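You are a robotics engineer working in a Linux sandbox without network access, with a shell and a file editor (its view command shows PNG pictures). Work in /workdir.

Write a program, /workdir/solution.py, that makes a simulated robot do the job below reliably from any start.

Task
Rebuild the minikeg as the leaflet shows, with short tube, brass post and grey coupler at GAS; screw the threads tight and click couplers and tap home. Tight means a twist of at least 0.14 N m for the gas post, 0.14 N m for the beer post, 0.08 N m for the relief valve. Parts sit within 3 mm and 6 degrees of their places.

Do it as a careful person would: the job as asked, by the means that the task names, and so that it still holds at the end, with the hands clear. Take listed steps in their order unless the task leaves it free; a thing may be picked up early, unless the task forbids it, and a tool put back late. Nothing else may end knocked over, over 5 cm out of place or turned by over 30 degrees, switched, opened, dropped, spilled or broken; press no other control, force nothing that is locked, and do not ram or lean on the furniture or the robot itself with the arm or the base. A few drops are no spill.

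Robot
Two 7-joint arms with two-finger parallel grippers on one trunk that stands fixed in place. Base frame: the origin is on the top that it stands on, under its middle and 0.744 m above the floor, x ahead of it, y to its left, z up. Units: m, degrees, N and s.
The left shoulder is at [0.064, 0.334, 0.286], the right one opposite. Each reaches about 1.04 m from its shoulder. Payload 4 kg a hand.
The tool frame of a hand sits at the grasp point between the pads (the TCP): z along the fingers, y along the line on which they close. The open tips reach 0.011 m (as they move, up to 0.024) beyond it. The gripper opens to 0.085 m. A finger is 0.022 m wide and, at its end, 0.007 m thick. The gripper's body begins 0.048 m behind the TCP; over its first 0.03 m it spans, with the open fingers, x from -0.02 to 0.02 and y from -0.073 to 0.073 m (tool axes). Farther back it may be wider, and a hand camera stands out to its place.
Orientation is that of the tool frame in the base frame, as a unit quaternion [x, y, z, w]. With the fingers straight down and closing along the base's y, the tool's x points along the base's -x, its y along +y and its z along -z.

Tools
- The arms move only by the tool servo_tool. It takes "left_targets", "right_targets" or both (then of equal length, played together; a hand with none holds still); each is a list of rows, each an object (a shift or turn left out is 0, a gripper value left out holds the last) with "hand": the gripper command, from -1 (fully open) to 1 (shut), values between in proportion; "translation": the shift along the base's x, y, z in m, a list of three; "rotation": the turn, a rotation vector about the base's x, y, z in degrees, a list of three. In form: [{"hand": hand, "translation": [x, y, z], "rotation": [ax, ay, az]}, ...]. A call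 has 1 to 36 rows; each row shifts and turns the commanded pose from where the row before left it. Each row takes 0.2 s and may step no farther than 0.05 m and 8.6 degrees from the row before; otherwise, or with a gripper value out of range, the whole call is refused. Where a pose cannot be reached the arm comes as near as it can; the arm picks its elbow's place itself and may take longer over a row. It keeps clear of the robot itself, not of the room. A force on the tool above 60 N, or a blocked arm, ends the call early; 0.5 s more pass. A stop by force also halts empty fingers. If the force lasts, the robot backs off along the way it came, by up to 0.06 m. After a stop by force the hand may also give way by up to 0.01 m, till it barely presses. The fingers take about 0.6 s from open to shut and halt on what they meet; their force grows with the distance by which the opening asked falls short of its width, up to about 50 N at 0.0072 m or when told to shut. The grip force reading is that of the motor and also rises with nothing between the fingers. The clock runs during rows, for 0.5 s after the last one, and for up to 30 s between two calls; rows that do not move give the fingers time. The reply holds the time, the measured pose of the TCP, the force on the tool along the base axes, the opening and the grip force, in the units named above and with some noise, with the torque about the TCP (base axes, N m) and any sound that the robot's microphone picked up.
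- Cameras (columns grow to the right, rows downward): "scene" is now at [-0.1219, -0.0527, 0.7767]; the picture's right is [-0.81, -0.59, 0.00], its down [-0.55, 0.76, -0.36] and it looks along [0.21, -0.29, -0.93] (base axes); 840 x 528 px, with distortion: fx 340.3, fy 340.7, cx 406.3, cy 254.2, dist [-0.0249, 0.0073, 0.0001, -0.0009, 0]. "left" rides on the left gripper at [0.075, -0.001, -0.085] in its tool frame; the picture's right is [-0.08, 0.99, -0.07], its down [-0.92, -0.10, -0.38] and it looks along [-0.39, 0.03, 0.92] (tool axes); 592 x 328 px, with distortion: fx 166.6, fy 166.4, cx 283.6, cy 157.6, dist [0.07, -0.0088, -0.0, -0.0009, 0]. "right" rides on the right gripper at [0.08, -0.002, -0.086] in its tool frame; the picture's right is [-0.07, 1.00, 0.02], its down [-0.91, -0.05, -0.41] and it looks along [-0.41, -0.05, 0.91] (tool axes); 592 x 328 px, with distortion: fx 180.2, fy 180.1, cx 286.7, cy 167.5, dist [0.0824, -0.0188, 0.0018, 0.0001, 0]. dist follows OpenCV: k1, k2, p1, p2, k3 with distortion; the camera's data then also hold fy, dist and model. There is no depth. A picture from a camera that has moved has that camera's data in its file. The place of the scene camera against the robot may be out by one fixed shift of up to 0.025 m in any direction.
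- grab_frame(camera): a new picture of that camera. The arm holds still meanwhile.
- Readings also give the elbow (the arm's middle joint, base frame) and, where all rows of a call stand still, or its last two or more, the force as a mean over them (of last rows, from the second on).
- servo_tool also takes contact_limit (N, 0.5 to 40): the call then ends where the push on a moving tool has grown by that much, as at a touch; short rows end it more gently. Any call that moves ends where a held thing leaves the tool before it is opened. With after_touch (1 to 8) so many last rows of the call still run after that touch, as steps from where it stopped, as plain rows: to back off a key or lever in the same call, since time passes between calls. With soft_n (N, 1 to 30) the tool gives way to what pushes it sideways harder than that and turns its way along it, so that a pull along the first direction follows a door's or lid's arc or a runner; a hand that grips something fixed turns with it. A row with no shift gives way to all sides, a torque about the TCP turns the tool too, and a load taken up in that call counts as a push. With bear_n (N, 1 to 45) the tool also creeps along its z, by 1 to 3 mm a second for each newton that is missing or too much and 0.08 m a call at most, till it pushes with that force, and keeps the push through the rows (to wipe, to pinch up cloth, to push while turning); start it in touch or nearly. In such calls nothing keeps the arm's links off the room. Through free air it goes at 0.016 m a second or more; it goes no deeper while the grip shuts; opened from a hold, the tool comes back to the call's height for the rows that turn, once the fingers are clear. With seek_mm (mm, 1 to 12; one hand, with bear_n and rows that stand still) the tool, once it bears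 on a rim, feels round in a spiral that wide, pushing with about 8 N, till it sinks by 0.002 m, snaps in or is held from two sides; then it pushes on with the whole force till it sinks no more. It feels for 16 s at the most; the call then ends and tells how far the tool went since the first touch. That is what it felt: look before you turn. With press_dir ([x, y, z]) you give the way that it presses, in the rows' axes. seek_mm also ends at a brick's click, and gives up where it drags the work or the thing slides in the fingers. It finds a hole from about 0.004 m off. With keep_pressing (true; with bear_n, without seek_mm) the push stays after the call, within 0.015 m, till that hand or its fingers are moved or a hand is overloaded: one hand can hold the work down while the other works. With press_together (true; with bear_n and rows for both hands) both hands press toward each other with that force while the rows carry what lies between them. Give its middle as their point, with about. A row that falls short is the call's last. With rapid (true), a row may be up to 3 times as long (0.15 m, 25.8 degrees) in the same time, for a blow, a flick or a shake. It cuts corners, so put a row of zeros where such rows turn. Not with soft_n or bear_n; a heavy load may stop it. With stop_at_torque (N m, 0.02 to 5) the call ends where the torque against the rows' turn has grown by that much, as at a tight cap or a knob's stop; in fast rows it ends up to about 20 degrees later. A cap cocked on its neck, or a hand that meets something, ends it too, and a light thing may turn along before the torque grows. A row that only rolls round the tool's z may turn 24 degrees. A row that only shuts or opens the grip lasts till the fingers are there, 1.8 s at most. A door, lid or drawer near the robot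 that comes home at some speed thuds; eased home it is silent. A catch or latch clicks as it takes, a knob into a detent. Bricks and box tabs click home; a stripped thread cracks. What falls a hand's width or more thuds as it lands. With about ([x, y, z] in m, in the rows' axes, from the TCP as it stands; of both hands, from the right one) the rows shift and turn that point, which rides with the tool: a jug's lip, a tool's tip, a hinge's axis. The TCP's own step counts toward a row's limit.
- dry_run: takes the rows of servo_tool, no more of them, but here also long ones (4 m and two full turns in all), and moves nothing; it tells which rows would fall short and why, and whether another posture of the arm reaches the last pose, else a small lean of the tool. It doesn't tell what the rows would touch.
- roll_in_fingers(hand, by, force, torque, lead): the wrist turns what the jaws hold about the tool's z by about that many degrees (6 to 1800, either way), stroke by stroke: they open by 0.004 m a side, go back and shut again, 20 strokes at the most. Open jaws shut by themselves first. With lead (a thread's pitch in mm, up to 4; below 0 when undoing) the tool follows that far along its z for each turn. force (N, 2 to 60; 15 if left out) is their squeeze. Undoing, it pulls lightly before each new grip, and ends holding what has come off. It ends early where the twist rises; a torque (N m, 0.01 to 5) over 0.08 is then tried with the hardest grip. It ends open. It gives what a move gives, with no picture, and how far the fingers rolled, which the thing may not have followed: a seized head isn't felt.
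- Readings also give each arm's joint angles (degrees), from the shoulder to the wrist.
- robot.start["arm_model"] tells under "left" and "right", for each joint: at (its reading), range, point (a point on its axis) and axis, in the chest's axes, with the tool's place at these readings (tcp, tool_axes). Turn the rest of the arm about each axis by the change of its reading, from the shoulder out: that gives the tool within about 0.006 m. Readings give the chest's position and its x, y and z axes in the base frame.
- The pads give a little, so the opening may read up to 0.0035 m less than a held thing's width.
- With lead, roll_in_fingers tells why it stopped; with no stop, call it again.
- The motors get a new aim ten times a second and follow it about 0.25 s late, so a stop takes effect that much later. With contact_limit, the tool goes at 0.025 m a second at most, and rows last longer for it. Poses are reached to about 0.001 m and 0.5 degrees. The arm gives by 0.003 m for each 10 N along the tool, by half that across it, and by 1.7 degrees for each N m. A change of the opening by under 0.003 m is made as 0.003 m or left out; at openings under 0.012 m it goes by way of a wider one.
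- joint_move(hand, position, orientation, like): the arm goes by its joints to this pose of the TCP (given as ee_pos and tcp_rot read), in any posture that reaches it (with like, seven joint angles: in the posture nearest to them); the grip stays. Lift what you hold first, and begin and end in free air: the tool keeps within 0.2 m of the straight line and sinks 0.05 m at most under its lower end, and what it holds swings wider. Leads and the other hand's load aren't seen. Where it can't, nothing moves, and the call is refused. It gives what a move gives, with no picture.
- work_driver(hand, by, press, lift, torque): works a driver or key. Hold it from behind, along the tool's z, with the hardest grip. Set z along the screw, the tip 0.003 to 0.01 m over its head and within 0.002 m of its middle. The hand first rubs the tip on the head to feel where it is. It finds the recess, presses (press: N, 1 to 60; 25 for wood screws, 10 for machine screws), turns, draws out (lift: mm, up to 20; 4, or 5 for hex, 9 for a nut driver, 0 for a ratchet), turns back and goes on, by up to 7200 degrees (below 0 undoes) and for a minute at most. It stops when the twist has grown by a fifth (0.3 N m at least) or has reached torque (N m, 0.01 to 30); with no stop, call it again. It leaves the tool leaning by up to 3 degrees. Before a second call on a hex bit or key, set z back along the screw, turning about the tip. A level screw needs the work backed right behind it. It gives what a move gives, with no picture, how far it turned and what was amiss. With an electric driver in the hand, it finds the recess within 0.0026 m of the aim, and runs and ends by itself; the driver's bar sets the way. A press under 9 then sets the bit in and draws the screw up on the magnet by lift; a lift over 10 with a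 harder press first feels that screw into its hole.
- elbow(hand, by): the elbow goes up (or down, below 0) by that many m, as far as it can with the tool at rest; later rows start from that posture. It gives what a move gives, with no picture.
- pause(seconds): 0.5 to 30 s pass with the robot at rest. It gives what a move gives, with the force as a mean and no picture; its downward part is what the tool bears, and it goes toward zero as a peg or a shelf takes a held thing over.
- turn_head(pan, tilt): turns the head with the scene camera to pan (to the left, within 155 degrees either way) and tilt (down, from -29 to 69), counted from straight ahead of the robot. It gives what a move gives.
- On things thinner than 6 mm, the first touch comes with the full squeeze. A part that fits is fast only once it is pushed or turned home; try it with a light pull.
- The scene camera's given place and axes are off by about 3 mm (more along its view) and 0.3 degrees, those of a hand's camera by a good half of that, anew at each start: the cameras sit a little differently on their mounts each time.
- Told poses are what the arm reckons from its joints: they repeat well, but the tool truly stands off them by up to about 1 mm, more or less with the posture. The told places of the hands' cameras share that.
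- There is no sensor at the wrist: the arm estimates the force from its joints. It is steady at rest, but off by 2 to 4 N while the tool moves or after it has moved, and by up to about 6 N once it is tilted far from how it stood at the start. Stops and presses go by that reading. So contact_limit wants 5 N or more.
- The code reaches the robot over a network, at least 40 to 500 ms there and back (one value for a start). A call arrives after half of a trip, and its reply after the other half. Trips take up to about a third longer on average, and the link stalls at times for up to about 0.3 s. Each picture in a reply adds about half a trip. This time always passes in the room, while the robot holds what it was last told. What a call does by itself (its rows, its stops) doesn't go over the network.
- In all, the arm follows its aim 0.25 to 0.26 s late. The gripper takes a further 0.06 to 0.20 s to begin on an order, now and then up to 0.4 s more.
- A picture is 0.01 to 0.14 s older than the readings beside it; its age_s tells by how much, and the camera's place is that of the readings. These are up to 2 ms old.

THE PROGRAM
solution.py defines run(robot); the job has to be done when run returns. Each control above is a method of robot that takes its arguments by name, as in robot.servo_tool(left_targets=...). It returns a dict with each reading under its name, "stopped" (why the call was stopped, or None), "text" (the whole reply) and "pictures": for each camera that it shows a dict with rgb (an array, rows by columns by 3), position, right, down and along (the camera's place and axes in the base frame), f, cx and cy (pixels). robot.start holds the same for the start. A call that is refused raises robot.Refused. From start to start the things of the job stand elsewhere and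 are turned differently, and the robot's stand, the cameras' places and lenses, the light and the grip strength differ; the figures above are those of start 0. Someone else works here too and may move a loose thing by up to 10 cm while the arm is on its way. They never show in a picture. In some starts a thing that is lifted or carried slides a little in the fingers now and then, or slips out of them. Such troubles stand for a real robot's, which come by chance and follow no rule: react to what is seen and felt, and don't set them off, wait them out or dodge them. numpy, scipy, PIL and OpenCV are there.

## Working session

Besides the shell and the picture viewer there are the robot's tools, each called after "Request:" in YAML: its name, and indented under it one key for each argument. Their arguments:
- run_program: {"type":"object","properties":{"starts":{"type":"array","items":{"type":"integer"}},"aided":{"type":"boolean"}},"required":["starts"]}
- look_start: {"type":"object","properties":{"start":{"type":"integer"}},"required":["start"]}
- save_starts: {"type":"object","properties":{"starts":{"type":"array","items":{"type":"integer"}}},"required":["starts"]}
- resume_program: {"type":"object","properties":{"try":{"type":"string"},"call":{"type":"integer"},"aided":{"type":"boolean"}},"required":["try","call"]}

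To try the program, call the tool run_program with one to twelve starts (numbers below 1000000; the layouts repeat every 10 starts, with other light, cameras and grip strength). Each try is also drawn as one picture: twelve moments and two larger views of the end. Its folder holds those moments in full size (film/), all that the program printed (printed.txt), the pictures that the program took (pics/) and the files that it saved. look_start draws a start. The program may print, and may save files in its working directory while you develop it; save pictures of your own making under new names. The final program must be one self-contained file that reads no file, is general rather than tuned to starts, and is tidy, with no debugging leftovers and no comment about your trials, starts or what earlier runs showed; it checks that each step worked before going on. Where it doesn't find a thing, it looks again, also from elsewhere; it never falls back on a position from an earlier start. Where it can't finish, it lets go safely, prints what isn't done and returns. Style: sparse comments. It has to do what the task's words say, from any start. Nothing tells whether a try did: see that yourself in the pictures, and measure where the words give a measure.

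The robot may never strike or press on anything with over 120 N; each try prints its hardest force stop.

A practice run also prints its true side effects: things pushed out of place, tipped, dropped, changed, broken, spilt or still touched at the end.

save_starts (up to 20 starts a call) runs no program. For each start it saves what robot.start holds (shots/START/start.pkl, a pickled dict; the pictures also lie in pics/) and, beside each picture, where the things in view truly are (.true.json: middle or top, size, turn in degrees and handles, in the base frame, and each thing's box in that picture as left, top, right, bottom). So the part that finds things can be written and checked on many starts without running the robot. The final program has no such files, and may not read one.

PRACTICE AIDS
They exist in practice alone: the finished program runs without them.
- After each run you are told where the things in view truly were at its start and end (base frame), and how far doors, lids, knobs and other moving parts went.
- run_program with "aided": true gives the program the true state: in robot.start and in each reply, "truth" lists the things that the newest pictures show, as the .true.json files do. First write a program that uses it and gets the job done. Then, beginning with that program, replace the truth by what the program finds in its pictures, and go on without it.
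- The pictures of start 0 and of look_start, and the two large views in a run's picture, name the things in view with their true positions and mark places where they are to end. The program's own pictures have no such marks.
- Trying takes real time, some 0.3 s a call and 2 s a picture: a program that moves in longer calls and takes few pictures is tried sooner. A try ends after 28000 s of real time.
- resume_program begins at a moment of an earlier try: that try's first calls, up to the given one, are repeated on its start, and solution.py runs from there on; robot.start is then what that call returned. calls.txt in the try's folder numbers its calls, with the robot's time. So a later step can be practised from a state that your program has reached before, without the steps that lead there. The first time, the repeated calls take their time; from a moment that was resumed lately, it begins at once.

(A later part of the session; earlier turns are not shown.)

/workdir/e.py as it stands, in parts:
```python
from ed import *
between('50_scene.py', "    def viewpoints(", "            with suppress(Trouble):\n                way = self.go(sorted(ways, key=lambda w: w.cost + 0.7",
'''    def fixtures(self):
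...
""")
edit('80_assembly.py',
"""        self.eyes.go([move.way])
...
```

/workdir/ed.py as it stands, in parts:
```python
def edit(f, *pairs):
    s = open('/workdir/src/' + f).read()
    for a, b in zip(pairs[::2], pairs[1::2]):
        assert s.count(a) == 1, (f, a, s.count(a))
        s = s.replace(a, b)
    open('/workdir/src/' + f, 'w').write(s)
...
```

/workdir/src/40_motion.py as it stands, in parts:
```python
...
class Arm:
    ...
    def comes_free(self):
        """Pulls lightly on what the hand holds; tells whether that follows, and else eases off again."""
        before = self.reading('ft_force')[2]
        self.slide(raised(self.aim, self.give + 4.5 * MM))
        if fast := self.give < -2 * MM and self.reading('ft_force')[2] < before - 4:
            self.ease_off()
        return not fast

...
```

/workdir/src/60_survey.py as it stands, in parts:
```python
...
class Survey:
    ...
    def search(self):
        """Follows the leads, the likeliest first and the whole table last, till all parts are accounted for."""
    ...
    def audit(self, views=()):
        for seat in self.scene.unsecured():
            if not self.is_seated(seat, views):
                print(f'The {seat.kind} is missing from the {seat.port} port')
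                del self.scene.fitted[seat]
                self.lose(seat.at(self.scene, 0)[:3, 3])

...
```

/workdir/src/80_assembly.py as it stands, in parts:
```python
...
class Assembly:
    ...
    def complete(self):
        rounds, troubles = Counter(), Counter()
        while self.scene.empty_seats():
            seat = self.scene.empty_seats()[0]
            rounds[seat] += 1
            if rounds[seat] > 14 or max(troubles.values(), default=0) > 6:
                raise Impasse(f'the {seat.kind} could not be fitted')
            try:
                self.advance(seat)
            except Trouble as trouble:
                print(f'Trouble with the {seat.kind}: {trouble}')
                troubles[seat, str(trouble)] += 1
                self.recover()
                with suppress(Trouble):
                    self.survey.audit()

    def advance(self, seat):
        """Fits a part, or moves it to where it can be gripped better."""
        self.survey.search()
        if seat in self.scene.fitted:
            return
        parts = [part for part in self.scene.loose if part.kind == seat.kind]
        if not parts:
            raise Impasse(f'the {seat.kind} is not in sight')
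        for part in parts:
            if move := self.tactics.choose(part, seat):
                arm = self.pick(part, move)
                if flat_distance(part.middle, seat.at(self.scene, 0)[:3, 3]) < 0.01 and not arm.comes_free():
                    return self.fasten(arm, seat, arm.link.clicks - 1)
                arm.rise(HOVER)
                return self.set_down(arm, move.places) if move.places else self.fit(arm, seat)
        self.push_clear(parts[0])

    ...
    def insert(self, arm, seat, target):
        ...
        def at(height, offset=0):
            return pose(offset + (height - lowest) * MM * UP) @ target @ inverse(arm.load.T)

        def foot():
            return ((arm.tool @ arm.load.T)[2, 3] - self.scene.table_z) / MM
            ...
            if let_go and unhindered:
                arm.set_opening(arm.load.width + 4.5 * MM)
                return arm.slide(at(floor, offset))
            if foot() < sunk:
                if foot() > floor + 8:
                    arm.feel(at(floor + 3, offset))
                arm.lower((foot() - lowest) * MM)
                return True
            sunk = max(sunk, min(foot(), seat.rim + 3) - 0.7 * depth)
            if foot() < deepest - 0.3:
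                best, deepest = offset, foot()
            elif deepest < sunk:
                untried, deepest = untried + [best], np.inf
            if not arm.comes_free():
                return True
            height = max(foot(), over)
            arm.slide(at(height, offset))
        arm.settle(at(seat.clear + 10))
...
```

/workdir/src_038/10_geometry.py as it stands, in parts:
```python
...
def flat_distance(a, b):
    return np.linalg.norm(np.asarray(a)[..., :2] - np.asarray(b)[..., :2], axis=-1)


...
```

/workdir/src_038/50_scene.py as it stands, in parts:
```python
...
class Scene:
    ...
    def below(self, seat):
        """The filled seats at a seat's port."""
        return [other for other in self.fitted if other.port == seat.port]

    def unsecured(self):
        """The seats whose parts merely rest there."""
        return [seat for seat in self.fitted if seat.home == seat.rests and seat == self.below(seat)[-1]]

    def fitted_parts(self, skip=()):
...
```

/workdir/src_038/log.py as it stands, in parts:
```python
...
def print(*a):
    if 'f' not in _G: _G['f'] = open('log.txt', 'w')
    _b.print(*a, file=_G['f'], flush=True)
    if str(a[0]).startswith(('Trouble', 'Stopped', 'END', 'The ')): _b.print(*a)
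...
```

View /workdir/v/a.png

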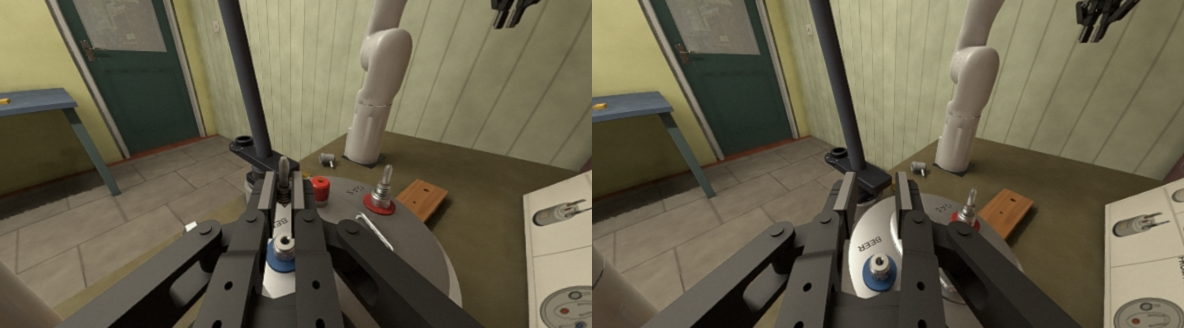

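```bash
cd /workdir && cat > t68.py <<'EOF'
import glob,re,collections,numpy as np
D=collections.defaultdict(list); E=collections.defaultdict(list)
for f in sorted(glob.glob('data/0[123]*/log.txt')):
    kind=None; seen=True
    for l in open(f):
        if m:=re.match(r' *pick .* pic=\d+ (.*) (left|right) slant (\d+)',l): kind=m[1]; slant=int(m[3]); seen=False; c=None
        if m:=re.match(r' +confirm -> moved .* true-mine \[(.*?)\] tilt (\d+)/(\d+)',l):
            c=[float(x) for x in m[1].split()]
            if 70<int(m[2])<110: D[kind].append(c[2])
        if (m:=re.match(r' +load truth .* true-mine \[(.*?)\] tilt (\d+)/(\d+)',l)) and int(m[3])<10 and slant>20 and not seen: E[kind].append((f[5:8]+'_'+f[14:16],slant,c and c[2],[float(x) for x in m[1].split()],int(m[2]))); seen=True
for k in D: print(k,len(D[k]),np.median(D[k]),np.std(np.clip(D[k],-4,4)).round(2), D[k] if k=='poppet' else '')
for k in ('poppet','short tube','long tube','tap'): print(k,E[k])
EOF
python3 t68.py; cat src/55_match.py
```

```text
relief valve 64 -0.3 0.57 
gas post 43 -0.2 0.58 
beer post 54 -0.4 0.52 
gas coupler 39 -0.3 0.92 
beer coupler 42 0.4 0.44 
poppet 17 -0.4 0.79 [-1.3, 0.4, 0.3, 0.2, -0.5, 0.1, 0.0, -0.4, -0.4, -0.2, -1.5, 0.1, 0.4, -1.2, -2.3, -1.7, -0.6]
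tap 5 0.0 0.48 
short tube 1 -1.0 0.0 
long tube 1 -1.3 0.0 
poppet [('023_43', 90, -1.3, [0.7, 0.4, 1.4], 0), ('025_64', 80, 0.2, [0.9, 1.3, 0.3], 1), ('025_65', 80, -0.5, [-1.3, -0.9, 0.5], 0), ('025_67', 80, 0.0, [-0.7, 0.0, 0.4], 1), ('025_68', 80, -0.4, [-0.1, -0.3, 0.8], 0), ('026_72', 90, -1.5, [-1.5, 0.2, 0.5], 0), ('026_73', 80, 0.1, [-0.8, -1.2, 1.4], 0), ('026_73', 80, 0.4, [3.1, -0.5, -0.9], 5), ('026_79', 80, -1.2, [0.7, -0.7, 0.1], 1), ('039_43', 90, -2.3, [0.1, -0.8, 2.2], 0), ('039_43', 80, -1.7, [0.5, -0.6, 1.8], 0), ('039_43', 75, -0.6, [1.2, 0.9, -0.5], 1)]
short tube [('019_44', 60, 0.2, [0.2, 0.5, 1.5], 2), ('020_44', 45, 0.1, [0.2, 0.1, 1.4], 2), ('023_44', 45, 0.1, [-0.1, 0.7, 0.7], 1), ('025_64', 60, 0.6, [1.0, -0.2, 1.2], 3), ('025_64', 60, 0.5, [0.5, -0.2, 0.1], 2), ('026_70', 25, -1.0, [-2.5, -0.1, -0.8], 5)]
long tube [('026_76', 68, -1.3, [27.5, -0.3, -8.2], 0)]
tap [('025_61', 50, 0.4, [-1.2, -0.7, 1.2], 2), ('025_67', 60, -0.0, [-0.8, -0.1, 0.7], 1), ('026_70', 60, 1.1, [-0.1, -0.4, -0.3], 0), ('026_72', 70, -0.2, [0.5, -0.6, -0.4], 1), ('026_76', 50, -0.1, [-1.2, 0.5, 0.6], 1)]


# ---------------------------------------------------------------- telling parts from pictures

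# For each paint, a mix of the logarithms of red, green and blue, and how much it at least exceeds that of the surroundings.
PAINTS = {'red': ([1, -1, 0], 0.4), 'blue': ([-1, 0, 1], 0.4), 'brass': ([0, 1, -1], 0.22), 'steel': ([0, -1, 1], -0.22),
          'black': ([-1 / 3] * 3, 0.3), 'grey': ([1 / 3] * 3, -0.3)}
SURE, FOUND, GONE = 0.5, 0.34, 0.22
PERCH = 0.05


def tint(views, part, paint):
    """Logarithm of the colour of the part's solids of that paint, against that of the surroundings."""
    points = part.middle + disc(0.06, 0.01)
    around = np.vstack([sample(view.rgb, view.project(points[view.shows(points)])) for view in views] + [[110, 110, 110]])
    return np.log((colour(views, part.solids, part.T, paint) + 5) / (np.median(around, axis=0) + 5))


def paint_margin(views, part, paint):
    """By how much the part's solids of that paint look the part; below zero if they do not."""
    mix, least = PAINTS[paint]
    return tint(views, part, paint) @ mix - least


def polish(views, part, shift, rise):
    """The part with its pose fitted to the edges, and with the evidence for it."""
    about = pose(part.middle) @ spin('z', heading(part.T[:3, 2]))
    start = inverse(about) @ part.T
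    lean = 2 if part.sprawls and len(views) > 1 else 1e-3

    def place(x):
        return about @ pose(x[:3]) @ spin('z', x[3]) @ spin('y', x[4]) @ start
    T = place(refine([(view, part.solids, place) for view in views], [shift, shift, rise + lean * MM, 6, lean], (3, 2, 1.5, 1.2)))
    share, length = support(views, part.solids, T)
    paints = {solid.paint for solid in part.solids} & set(PAINTS)
    off_colour = sum(np.clip(0.075 - paint_margin(views, replace(part, T=T), paint) / 2, 0, 0.15) for paint in paints)
    yellow = tint(views, replace(part, T=T), part.solids[0].paint) @ PAINTS['brass'][0]
    return replace(part, T=T, share=share - off_colour / 2, evidence=length * (share - off_colour - 0.25), yellow=yellow)


def stances(kinds, spot, depth=0.0):
    """The ways in which parts can rest on a spot, or stand in a hole that deep; each with the range of turns to try."""
    if depth:
        sinks = {kind: min(SINKS[kind], depth) for kind in kinds if kind in SINKS}
        return [(Part(kind, pose(spot - sink * UP), sink), 360 * (kind == 'tap')) for kind, sink in sinks.items()]
    return [(Part(kind, pose(spot + [end, 0, 0]) @ resting(kind, tilt, roll)), period)
            for kind in kinds for tilt, roll, period in RESTS[kind] for end in ((-0.055, 0, 0.055) if kind == 'long tube' and tilt else (0,))]


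def leanings(spot, props):
    """The ways in which the long tube can lean from a spot on to one of the props."""
    found = []
    for tilt in np.r_[40:85:5, 95:145:5]:
        T = pose([0.055 * np.sin(np.radians(tilt)) * np.sign(90 - tilt), 0, 0]) @ resting('long tube', tilt, 0)
        parts = [Part('long tube', pose(spot) @ spin('z', yaw) @ T) for yaw in range(0, 360, 12)]
        spines = np.array([part.spine for part in parts])
        propped = np.abs(np.min([prop.distance(spines) for prop in props], (0, 2)) - 6 * MM) < 0.01
        found += [(part, 12) for part, near in zip(parts, propped | np.roll(propped, -1)) if near]
    return found


def turned_tries(views, part, pivot, yaws, shifts):
    """The part at each of these turns with its best shift, the highest vote first."""
    tries = [best_shift(views, part.solids, pose(pivot) @ spin('z', yaw) @ pose(-pivot) @ part.T, shifts) for yaw in yaws]
    return [(vote, replace(part, T=T)) for vote, T in sorted(tries, key=lambda t: -t[0])]


def recognise(views, options, spot, radius, possible):
    """The likeliest of the possible poses, within a radius of a spot, of parts in the stances given."""
    pixel = 1 / max(view.scale(spot) for view in views)
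    guesses = []
    for part, period in options:
        step = np.clip(np.degrees(8 * pixel / LENGTH[part.kind]), 4, 12)
        tries = turned_tries(views, part, spot, np.arange(0, max(period, 1), step), disc(radius, 1.8 * pixel))
        unlike = [t for t in tries if np.linalg.norm(turn_between(t[1].T, tries[0][1].T)) > 0.6]
        for _, rough in tries[:2] + unlike[:1]:
            yaws = step * np.linspace(-0.5, 0.5, 5 if period else 1)
            guesses += turned_tries(views, rough, rough.middle, yaws, disc(3 * pixel, 0.7 * pixel))[:1]
    guesses = sorted((guess for guess in guesses if possible(guess[1])), key=lambda guess: -guess[0])
    rise = 2 * MM if radius > PERCH else 0.5 * MM
    return sorted((polish(views, part, 2 * MM, rise) for _, part in guesses[:10]), key=lambda part: -part.evidence)


def by_its_ends(views, part):
    """The long tube, slid along its line and turned end for end till its flange and its foot meet edges."""
    shifts = (disc(2 * MM, MM)[:, None] + np.outer(np.arange(-40, 40, 0.7) * MM, part.T[:3, 2])).reshape(-1, 3)
    both_ways = part.T, part.T @ pose(LENGTH[part.kind] * UP) @ spin('x', 180)
    return replace(part, T=max((best_shift(views, TUBE_ENDS, T, shifts) for T in both_ways), key=lambda found: found[0])[1])


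def in_doubt(guesses):
    """Whether another kind of part, or one that points another way, explains the pictures almost as well."""
    best = guesses[0]
    return any(other.evidence > 0.8 * best.evidence and (other.kind != best.kind or degrees_between(other.T[:3, 2], best.T[:3, 2]) > 30)
               for other in guesses)
```

```bash
cd /workdir && python3 - <<'EOF'
from ed import *
edit('50_scene.py',
'''        """The seats whose parts merely rest there."""
        return [seat for seat in self.fitted if seat.home == seat.rests and seat == self.below(seat)[-1]]
''', '''        """The seats whose parts merely rest there, with nothing over them."""
        topmost = [seat for seat in self.fitted if seat.home == seat.rests and seat == self.below(seat)[-1]]
        return [seat for seat in topmost if not any(self.is_over(part, seat) for part in self.loose)]

    def is_over(self, part, seat):
        return flat_distance(part.middle, seat.at(self, 0)[:3, 3]) < 0.01
''')
edit('80_assembly.py',
'''                with suppress(Trouble):
                    self.survey.audit()
''', '''                with suppress(Trouble):
                    self.survey.search()
                    self.survey.audit()
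''',
'''if flat_distance(part.middle, seat.at(self.scene, 0)[:3, 3]) < 0.01 and not arm.comes_free():''',
'''if self.scene.is_over(part, seat) and not arm.comes_free():''',
'''            sunk = max(sunk, min(foot(), seat.rim + 3) - 0.7 * depth)
''', '''            if foot() < seat.rim + 8:
                sunk = max(sunk, foot() - (2.5 if depth < 4 else 4.2))
''')
EOF
sed -n '/def insert/,/return False/p' src/80_assembly.py; grep -A12 "The poppet is missing" data/039_start41/log.txt | cut -c1-150 | head -5; grep "examine -> poppet" data/039_start41/log.txt | tail -8; grep "examine -> poppet" data/039_start45/log.txt | tail -3
```

```text
    def insert(self, arm, seat, target):
        """Lowers the held part into its seat, pecking round the deepest spot for the opening; tells whether it is in."""
        lowest = (target[2, 3] - self.scene.table_z) / MM
        floor, over, give = max(seat.rests, lowest), seat.rim + 4.5, 3 * MM if seat.kind in PUSH_FITS else LIGHT_GIVE
        # A post that takes its thread in a firm grip can jolt a loose poppet out of the other port.
        let_go = seat.kind in POSTS and len(self.scene.unsecured()) > 1
        depth = np.clip(seat.rim - floor, 3.6, 9)
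        entry, sunk = 1.2 if let_go else depth, seat.rim - depth / 2

        def at(height, offset=0):
            return pose(offset + (height - lowest) * MM * UP) @ target @ inverse(arm.load.T)

        def foot():
            return ((arm.tool @ arm.load.T)[2, 3] - self.scene.table_z) / MM
        height, untried, best, deepest = seat.clear + 10, list(disc(4 * MM, 1.1 * MM)), np.zeros(3), np.inf
        for _ in range(21):
            offset = untried.pop(flat_distance(untried, best).argmin())
            arm.settle(at(height, offset))
            unhindered = arm.feel(at(over, offset)) and not arm.lower((over - seat.rim + entry) * MM, give)
            if let_go and unhindered:
                arm.set_opening(arm.load.width + 4.5 * MM)
                return arm.slide(at(floor, offset))
            if foot() < sunk:
                if foot() > floor + 8:
                    arm.feel(at(floor + 3, offset))
                arm.lower((foot() - lowest) * MM)
                return True
            if foot() < seat.rim + 8:
                sunk = max(sunk, foot() - (2.5 if depth < 4 else 4.2))
            if foot() < deepest - 0.3:
                best, deepest = offset, foot()
            elif deepest < sunk:
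                untried, deepest = untried + [best], np.inf
            if not arm.comes_free():
                return True
            height = max(foot(), over)
            arm.slide(at(height, offset))
        arm.settle(at(seat.clear + 10))
        return False
The poppet is missing from the BEER port
advance t=1444 n=644 pic=103 poppet BEER
    examine t=1444 n=644 pic=103 [ 325.7 -308.9  141.2] 0.000 promise 2.00
      examine -> beer post [ 325.5 -309.3  164.4] tilt 0 share 0.62 ev 187 true-mine [ 0.5  0.3 -0.4] tilt 0/0
      touch -> 188.0 seen 181.9
      examine -> poppet [-282.6  -95.4   -1.7] tilt 90 share 0.42 ev 39 true-mine [ 558.6 -108.6  163.7] tilt 0/90
      examine -> poppet [-282.8  -99.3   -1.7] tilt 90 share 0.43 ev 41 true-mine [ 558.8 -104.7  163.7] tilt 0/90
      examine -> poppet [-284.1 -108.6   -1.8] tilt 90 share 0.45 ev 44 true-mine [560.1 -95.4 163.8] tilt 0/90
      examine -> poppet [-281.9  -86.8   -1.7] tilt 90 share 0.44 ev 45 true-mine [ 557.9 -117.2  163.7] tilt 0/90
      examine -> poppet [-281.4  -82.4   -1.8] tilt 90 share 0.36 ev 47 true-mine [ 557.4 -121.6  163.8] tilt 0/90
      examine -> poppet [-273.6   -0.2   -1.4] tilt 90 share 0.42 ev 56 true-mine [ 549.6 -203.8  163.4] tilt 0/90
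      examine -> poppet [-268.9   52.1   -1.6] tilt 90 share 0.36 ev 38 true-mine [ 544.9 -256.1  163.6] tilt 0/90
      examine -> poppet [-284.1 -110.    -1.7] tilt 90 share 0.45 ev 69 true-mine [560.1 -94.  163.7] tilt 0/90
      examine -> poppet [-240.7  412.6    4. ] tilt 90 share 0.38 ev 41 true-mine [ 469.7 -558.6  163. ] tilt 0/90
      examine -> poppet [-229.8  529.7    4. ] tilt 90 share 0.40 ev 40 true-mine [ 458.8 -675.7  163. ] tilt 0/90
      examine -> poppet [-232.2  510.9    4. ] tilt 90 share 0.40 ev 45 true-mine [ 461.2 -656.9  163. ] tilt 0/90
```

```bash
cd /workdir && ./mk.sh src/log.py && rm -rf src_040 && cp -r src src_040; OMP_NUM_THREADS=1 timeout 100 python3 t62.py "[1]" p 0
```

```text
2517 solution.py
1  23
```

Request:
run_program:
  starts: [111,115,116,117,120,123]

```text
start 111: the program ran to its end; ended at 1588 s after 780 calls; force stops 0; side effects: none; picture: runs/040_start111/film.png
truly, at the start (base frame, m): party minikeg middle [0.305, -0.256, 0.07], turned -64.0 degrees; short dip tube middle [0.271, -0.548, 0.014], turned 42.0 degrees; poppet middle [0.346, -0.613, 0.013], turned -1.0 degrees; long dip tube middle [0.187, 0.004, 0.06], turned 29.0 degrees; poppet middle [0.224, 0.054, 0.046], turned -93.0 degrees; gas post middle [0.317, -0.086, 0.005], turned -164.0 degrees; gas coupler middle [0.229, -0.516, 0.005], turned -96.0 degrees; beer post middle [0.333, -0.511, 0.005], turned 151.0 degrees; beer coupler middle [0.409, -0.007, 0.008], turned -40.0 degrees; relief valve middle [0.111, -0.401, 0.002], turned 177.0 degrees; keg tap middle [0.277, 0.092, 0.054], turned 54.0 degrees; low oak block middle [0.123, -0.575, 0.002], turned 122.0 degrees
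truly, at the end (base frame, m): party minikeg middle [0.305, -0.256, 0.07], turned -64.0 degrees; poppet middle [0.33, -0.308, 0.162], turned 0.0 degrees; long dip tube middle [0.33, -0.308, 0.085], turned 34.0 degrees; poppet middle [0.279, -0.204, 0.162], turned -116.0 degrees; gas post middle [0.279, -0.204, 0.159], turned 78.0 degrees; gas coupler middle [0.288, -0.2, 0.186], turned -66.0 degrees; beer post middle [0.33, -0.308, 0.159], turned -108.0 degrees; beer coupler middle [0.33, -0.308, 0.186], turned 7.0 degrees; relief valve middle [0.276, -0.27, 0.152], turned -56.0 degrees; keg tap middle [0.312, -0.317, 0.229], turned -64.0 degrees; low oak block middle [0.123, -0.575, 0.002], turned 122.0 degrees
Trouble with the gas post: it has slipped out of the hand
Trouble with the beer coupler: it has slipped out of the hand
END t=1588 calls 780 pics 127 cpu 157 rss 445

start 115: the program ran to its end; ended at 1625 s after 742 calls; force stops 0; side effects: none; picture: runs/040_start115/film.png
truly, at the start (base frame, m): party minikeg middle [0.219, -0.206, 0.076], turned 87.0 degrees; short dip tube middle [0.299, -0.376, 0.02], turned 5.0 degrees; long dip tube middle [0.171, 0.007, 0.065], turned 41.0 degrees; poppet middle [0.198, 0.063, 0.051], turned 38.0 degrees; gas post middle [0.364, 0.074, 0.011], turned 61.0 degrees; gas coupler middle [0.364, -0.454, 0.011], turned -118.0 degrees; beer post middle [0.385, -0.076, 0.011], turned 95.0 degrees; beer coupler middle [0.397, -0.319, 0.014], turned -111.0 degrees; relief valve middle [0.243, -0.364, 0.008], turned 58.0 degrees; keg tap middle [0.242, 0.111, 0.059], turned 65.0 degrees; low oak block middle [0.096, -0.485, 0.008], turned 41.0 degrees
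truly, at the end (base frame, m): party minikeg middle [0.221, -0.205, 0.076], turned 87.0 degrees; gas post middle [0.217, -0.263, 0.165], turned -178.0 degrees; gas coupler middle [0.207, -0.262, 0.192], turned 86.0 degrees; beer post middle [0.224, -0.147, 0.165], turned -3.0 degrees; beer coupler middle [0.224, -0.147, 0.192], turned -87.0 degrees; relief valve middle [0.252, -0.207, 0.158], turned 133.0 degrees; keg tap middle [0.244, -0.148, 0.235], turned 87.0 degrees; low oak block middle [0.096, -0.485, 0.008], turned 41.0 degrees
END t=1625 calls 742 pics 114 cpu 153 rss 474

start 116: the program ran to its end; ended at 1660 s after 822 calls; force stops 0; side effects: none; picture: runs/040_start116/film.png
truly, at the start (base frame, m): party minikeg middle [0.236, -0.266, 0.073], turned 98.0 degrees; short dip tube middle [0.326, -0.634, 0.017], turned 37.0 degrees; poppet middle [0.448, -0.34, 0.016], turned -17.0 degrees; long dip tube middle [0.171, -0.073, 0.063], turned 169.0 degrees; poppet middle [0.207, -0.022, 0.049], turned -140.0 degrees; gas post middle [0.329, -0.144, 0.008], turned -35.0 degrees; gas coupler middle [0.337, -0.425, 0.008], turned 16.0 degrees; beer post middle [0.418, 0.005, 0.008], turned -36.0 degrees; beer coupler middle [0.368, -0.556, 0.011], turned 72.0 degrees; relief valve middle [0.364, -0.503, 0.005], turned -27.0 degrees; keg tap middle [0.259, 0.017, 0.057], turned 55.0 degrees; low oak block middle [0.254, -0.574, 0.005], turned 87.0 degrees; high oak block middle [0.207, -0.022, 0.015], turned 55.0 degrees
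truly, at the end (base frame, m): party minikeg middle [0.237, -0.266, 0.073], turned 98.0 degrees; gas post middle [0.245, -0.324, 0.163], turned -15.0 degrees; gas coupler middle [0.236, -0.325, 0.19], turned 97.0 degrees; beer post middle [0.229, -0.209, 0.163], turned 118.0 degrees; beer coupler middle [0.229, -0.209, 0.19], turned -167.0 degrees; relief valve middle [0.269, -0.262, 0.155], turned 95.0 degrees; keg tap middle [0.249, -0.206, 0.232], turned 98.0 degrees; low oak block middle [0.254, -0.574, 0.005], turned 87.0 degrees; leaflet middle [-0.052, -0.628, 0.128], turned 90.0 degrees
Trouble with the gas post: it has slipped out of the hand
END t=1660 calls 822 pics 127 cpu 143 rss 475

start 117: the program ran to its end; ended at 1475 s after 717 calls; force stops 0; side effects: none; picture: runs/040_start117/film.png
truly, at the start (base frame, m): party minikeg middle [0.265, -0.3, 0.074], turned -143.0 degrees; short dip tube middle [0.264, -0.664, 0.019], turned 165.0 degrees; poppet middle [0.385, -0.557, 0.017], turned -100.0 degrees; long dip tube middle [0.194, -0.083, 0.064], turned 100.0 degrees; poppet middle [0.18, -0.023, 0.05], turned 79.0 degrees; gas post middle [0.353, 0.055, 0.01], turned -160.0 degrees; gas coupler middle [0.361, -0.617, 0.009], turned -18.0 degrees; beer post middle [0.317, -0.069, 0.01], turned 177.0 degrees; beer coupler middle [0.427, -0.536, 0.012], turned 69.0 degrees; relief valve middle [0.111, -0.475, 0.007], turned 23.0 degrees; keg tap middle [0.187, 0.042, 0.058], turned 102.0 degrees; low oak block middle [0.197, -0.56, 0.007], turned 61.0 degrees; leaflet middle [-0.079, -0.623, 0.129], turned 85.0 degrees; high oak block middle [0.18, -0.023, 0.017], turned 102.0 degrees
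truly, at the end (base frame, m): party minikeg middle [0.265, -0.3, 0.074], turned -143.0 degrees; gas post middle [0.311, -0.265, 0.164], turned 42.0 degrees; gas coupler middle [0.317, -0.272, 0.191], turned -142.0 degrees; beer post middle [0.219, -0.335, 0.164], turned -17.0 degrees; beer coupler middle [0.219, -0.335, 0.191], turned -34.0 degrees; relief valve middle [0.246, -0.274, 0.156], turned -1.0 degrees; keg tap middle [0.207, -0.319, 0.233], turned -143.0 degrees; low oak block middle [0.197, -0.56, 0.007], turned 61.0 degrees; leaflet middle [-0.079, -0.623, 0.129], turned 85.0 degrees
END t=1476 calls 717 pics 110 cpu 124 rss 484

start 120: the program ran to its end; ended at 1766 s after 743 calls; force stops 0; side effects: none; picture: runs/040_start120/film.png
truly, at the start (base frame, m): party minikeg middle [0.229, -0.302, 0.074], turned 93.0 degrees; short dip tube middle [0.399, -0.039, 0.018], turned 142.0 degrees; poppet middle [0.22, -0.729, 0.017], turned -68.0 degrees; long dip tube middle [0.104, -0.127, 0.064], turned 119.0 degrees; poppet middle [0.143, -0.079, 0.05], turned -162.0 degrees; gas post middle [0.285, -0.021, 0.009], turned 136.0 degrees; gas coupler middle [0.333, -0.595, 0.009], turned -132.0 degrees; beer post middle [0.362, -0.512, 0.009], turned 157.0 degrees; beer coupler middle [0.286, -0.472, 0.012], turned 132.0 degrees; relief valve middle [0.359, -0.386, 0.006], turned -67.0 degrees; keg tap middle [0.198, -0.043, 0.058], turned 51.0 degrees; low oak block middle [0.177, -0.631, 0.006], turned 54.0 degrees
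truly, at the end (base frame, m): party minikeg middle [0.23, -0.301, 0.074], turned 93.0 degrees; short dip tube middle [0.233, -0.359, 0.13], turned 133.0 degrees; long dip tube middle [0.226, -0.244, 0.089], turned 161.0 degrees; gas post middle [0.233, -0.359, 0.163], turned -21.0 degrees; gas coupler middle [0.223, -0.36, 0.19], turned 93.0 degrees; beer post middle [0.226, -0.243, 0.163], turned -96.0 degrees; beer coupler middle [0.226, -0.243, 0.19], turned 91.0 degrees; relief valve middle [0.262, -0.3, 0.156], turned -38.0 degrees; keg tap middle [0.246, -0.242, 0.233], turned 93.0 degrees; low oak block middle [0.177, -0.631, 0.006], turned 54.0 degrees; leaflet middle [-0.113, -0.64, 0.129], turned 85.0 degrees
END t=1766 calls 743 pics 112 cpu 113 rss 464

start 123: the program ran to its end; ended at 2476 s after 1021 calls; force stops 0; side effects: none; picture: runs/040_start123/film.png
truly, at the start (base frame, m): party minikeg middle [0.22, -0.076, 0.077], turned -103.0 degrees; short dip tube middle [0.138, 0.267, 0.021], turned -143.0 degrees; poppet middle [0.162, 0.225, 0.005], turned 93.0 degrees; long dip tube middle [0.221, -0.327, 0.067], turned -170.0 degrees; poppet middle [0.251, -0.381, 0.053], turned 23.0 degrees; gas post middle [0.034, 0.098, 0.012], turned -1.0 degrees; gas coupler middle [0.012, 0.212, 0.012], turned -31.0 degrees; beer post middle [0.007, -0.158, 0.012], turned -6.0 degrees; beer coupler middle [0.133, -0.262, 0.015], turned -6.0 degrees; relief valve middle [0.189, 0.086, 0.009], turned -126.0 degrees; keg tap middle [0.263, -0.445, 0.061], turned -61.0 degrees; high oak block middle [0.251, -0.381, 0.019], turned -61.0 degrees; leaflet middle [0.487, 0.192, 0.132], turned -90.0 degrees
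truly, at the end (base frame, m): party minikeg middle [0.219, -0.077, 0.077], turned -103.0 degrees; gas post middle [0.232, -0.021, 0.166], turned -142.0 degrees; gas coupler middle [0.242, -0.023, 0.194], turned -104.0 degrees; beer post middle [0.206, -0.134, 0.166], turned -7.0 degrees; beer coupler middle [0.206, -0.134, 0.194], turned -51.0 degrees; relief valve middle [0.188, -0.07, 0.159], turned 130.0 degrees; keg tap middle [0.187, -0.129, 0.236], turned -103.0 degrees; high oak block middle [0.251, -0.381, 0.019], turned -61.0 degrees
The poppet is missing from the BEER port
END t=2476 calls 1021 pics 148 cpu 175 rss 497
```

```bash
cd /workdir && cp -r runs/040_start* data/ 2>/dev/null; ls; wc -l src/*.py
```

```text
__pycache__
calls.py
camfix.pkl
crop.py
data
dev.py
e.py
ed.py
fits.pkl
fits0.pkl
fits1.pkl
headfix.pkl
lying.pkl
lying_sets.pkl
mk.sh
o0.txt
o1.txt
o2.txt
p1.py
pics
runs
shots
slides.py
slips.py
solution.py
src
src_019
src_024
src_025
src_026
src_027
src_028
src_029
src_031
src_038
src_040
start0
sunk.pkl
t1.py
t10.py
t11.py
t12.py
t13.py
t14.py
t15.py
t16.py
t17.py
t18.py
t19.py
t2.py
t20.py
t21.py
t22.py
t23.py
t24.py
t25.py
t26.py
t27.py
t28.py
t29.py
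t3.py
t30.py
t31.py
t32.py
t33.py
t34.py
t35.py
t36.py
t37.py
t38.py
t39.py
t4.py
t40.py
t41.py
t42.pkl
t42.py
t43.py
t44.py
t45.py
t46.py
t47.py
t48.py
t49.py
t5.py
t50.py
t51.py
t52.py
t53.py
t54.py
t55.py
t56.py
t57.py
t58.py
t59.py
t6.py
t60.py
t61.py
t62.py
t63.py
t63a.py
t63b.py
t63c.py
t63d.py
t64.py
t65.py
t66.py
t67.py
t68.py
t7.py
t8.py
t9.py
track.py
tubes.pkl
v
   168 src/10_geometry.py
    92 src/20_parts.py
   217 src/30_vision.py
   462 src/40_motion.py
   262 src/50_scene.py
    95 src/55_match.py
   172 src/56_room.py
   367 src/60_survey.py
   304 src/70_handling.py
   255 src/80_assembly.py
    18 src/90_run.py
    67 src/base0.py
    88 src/drop.py
    12 src/e1.py
    26 src/e2.py
    27 src/e3.py
    39 src/e4.py
    26 src/e5.py
    31 src/fault.py
    51 src/kin0.py
   105 src/log.py
    31 src/rec.py
   104 src/x0.py
    23 src/x1.py
    20 src/x2.py
  3062 total
```

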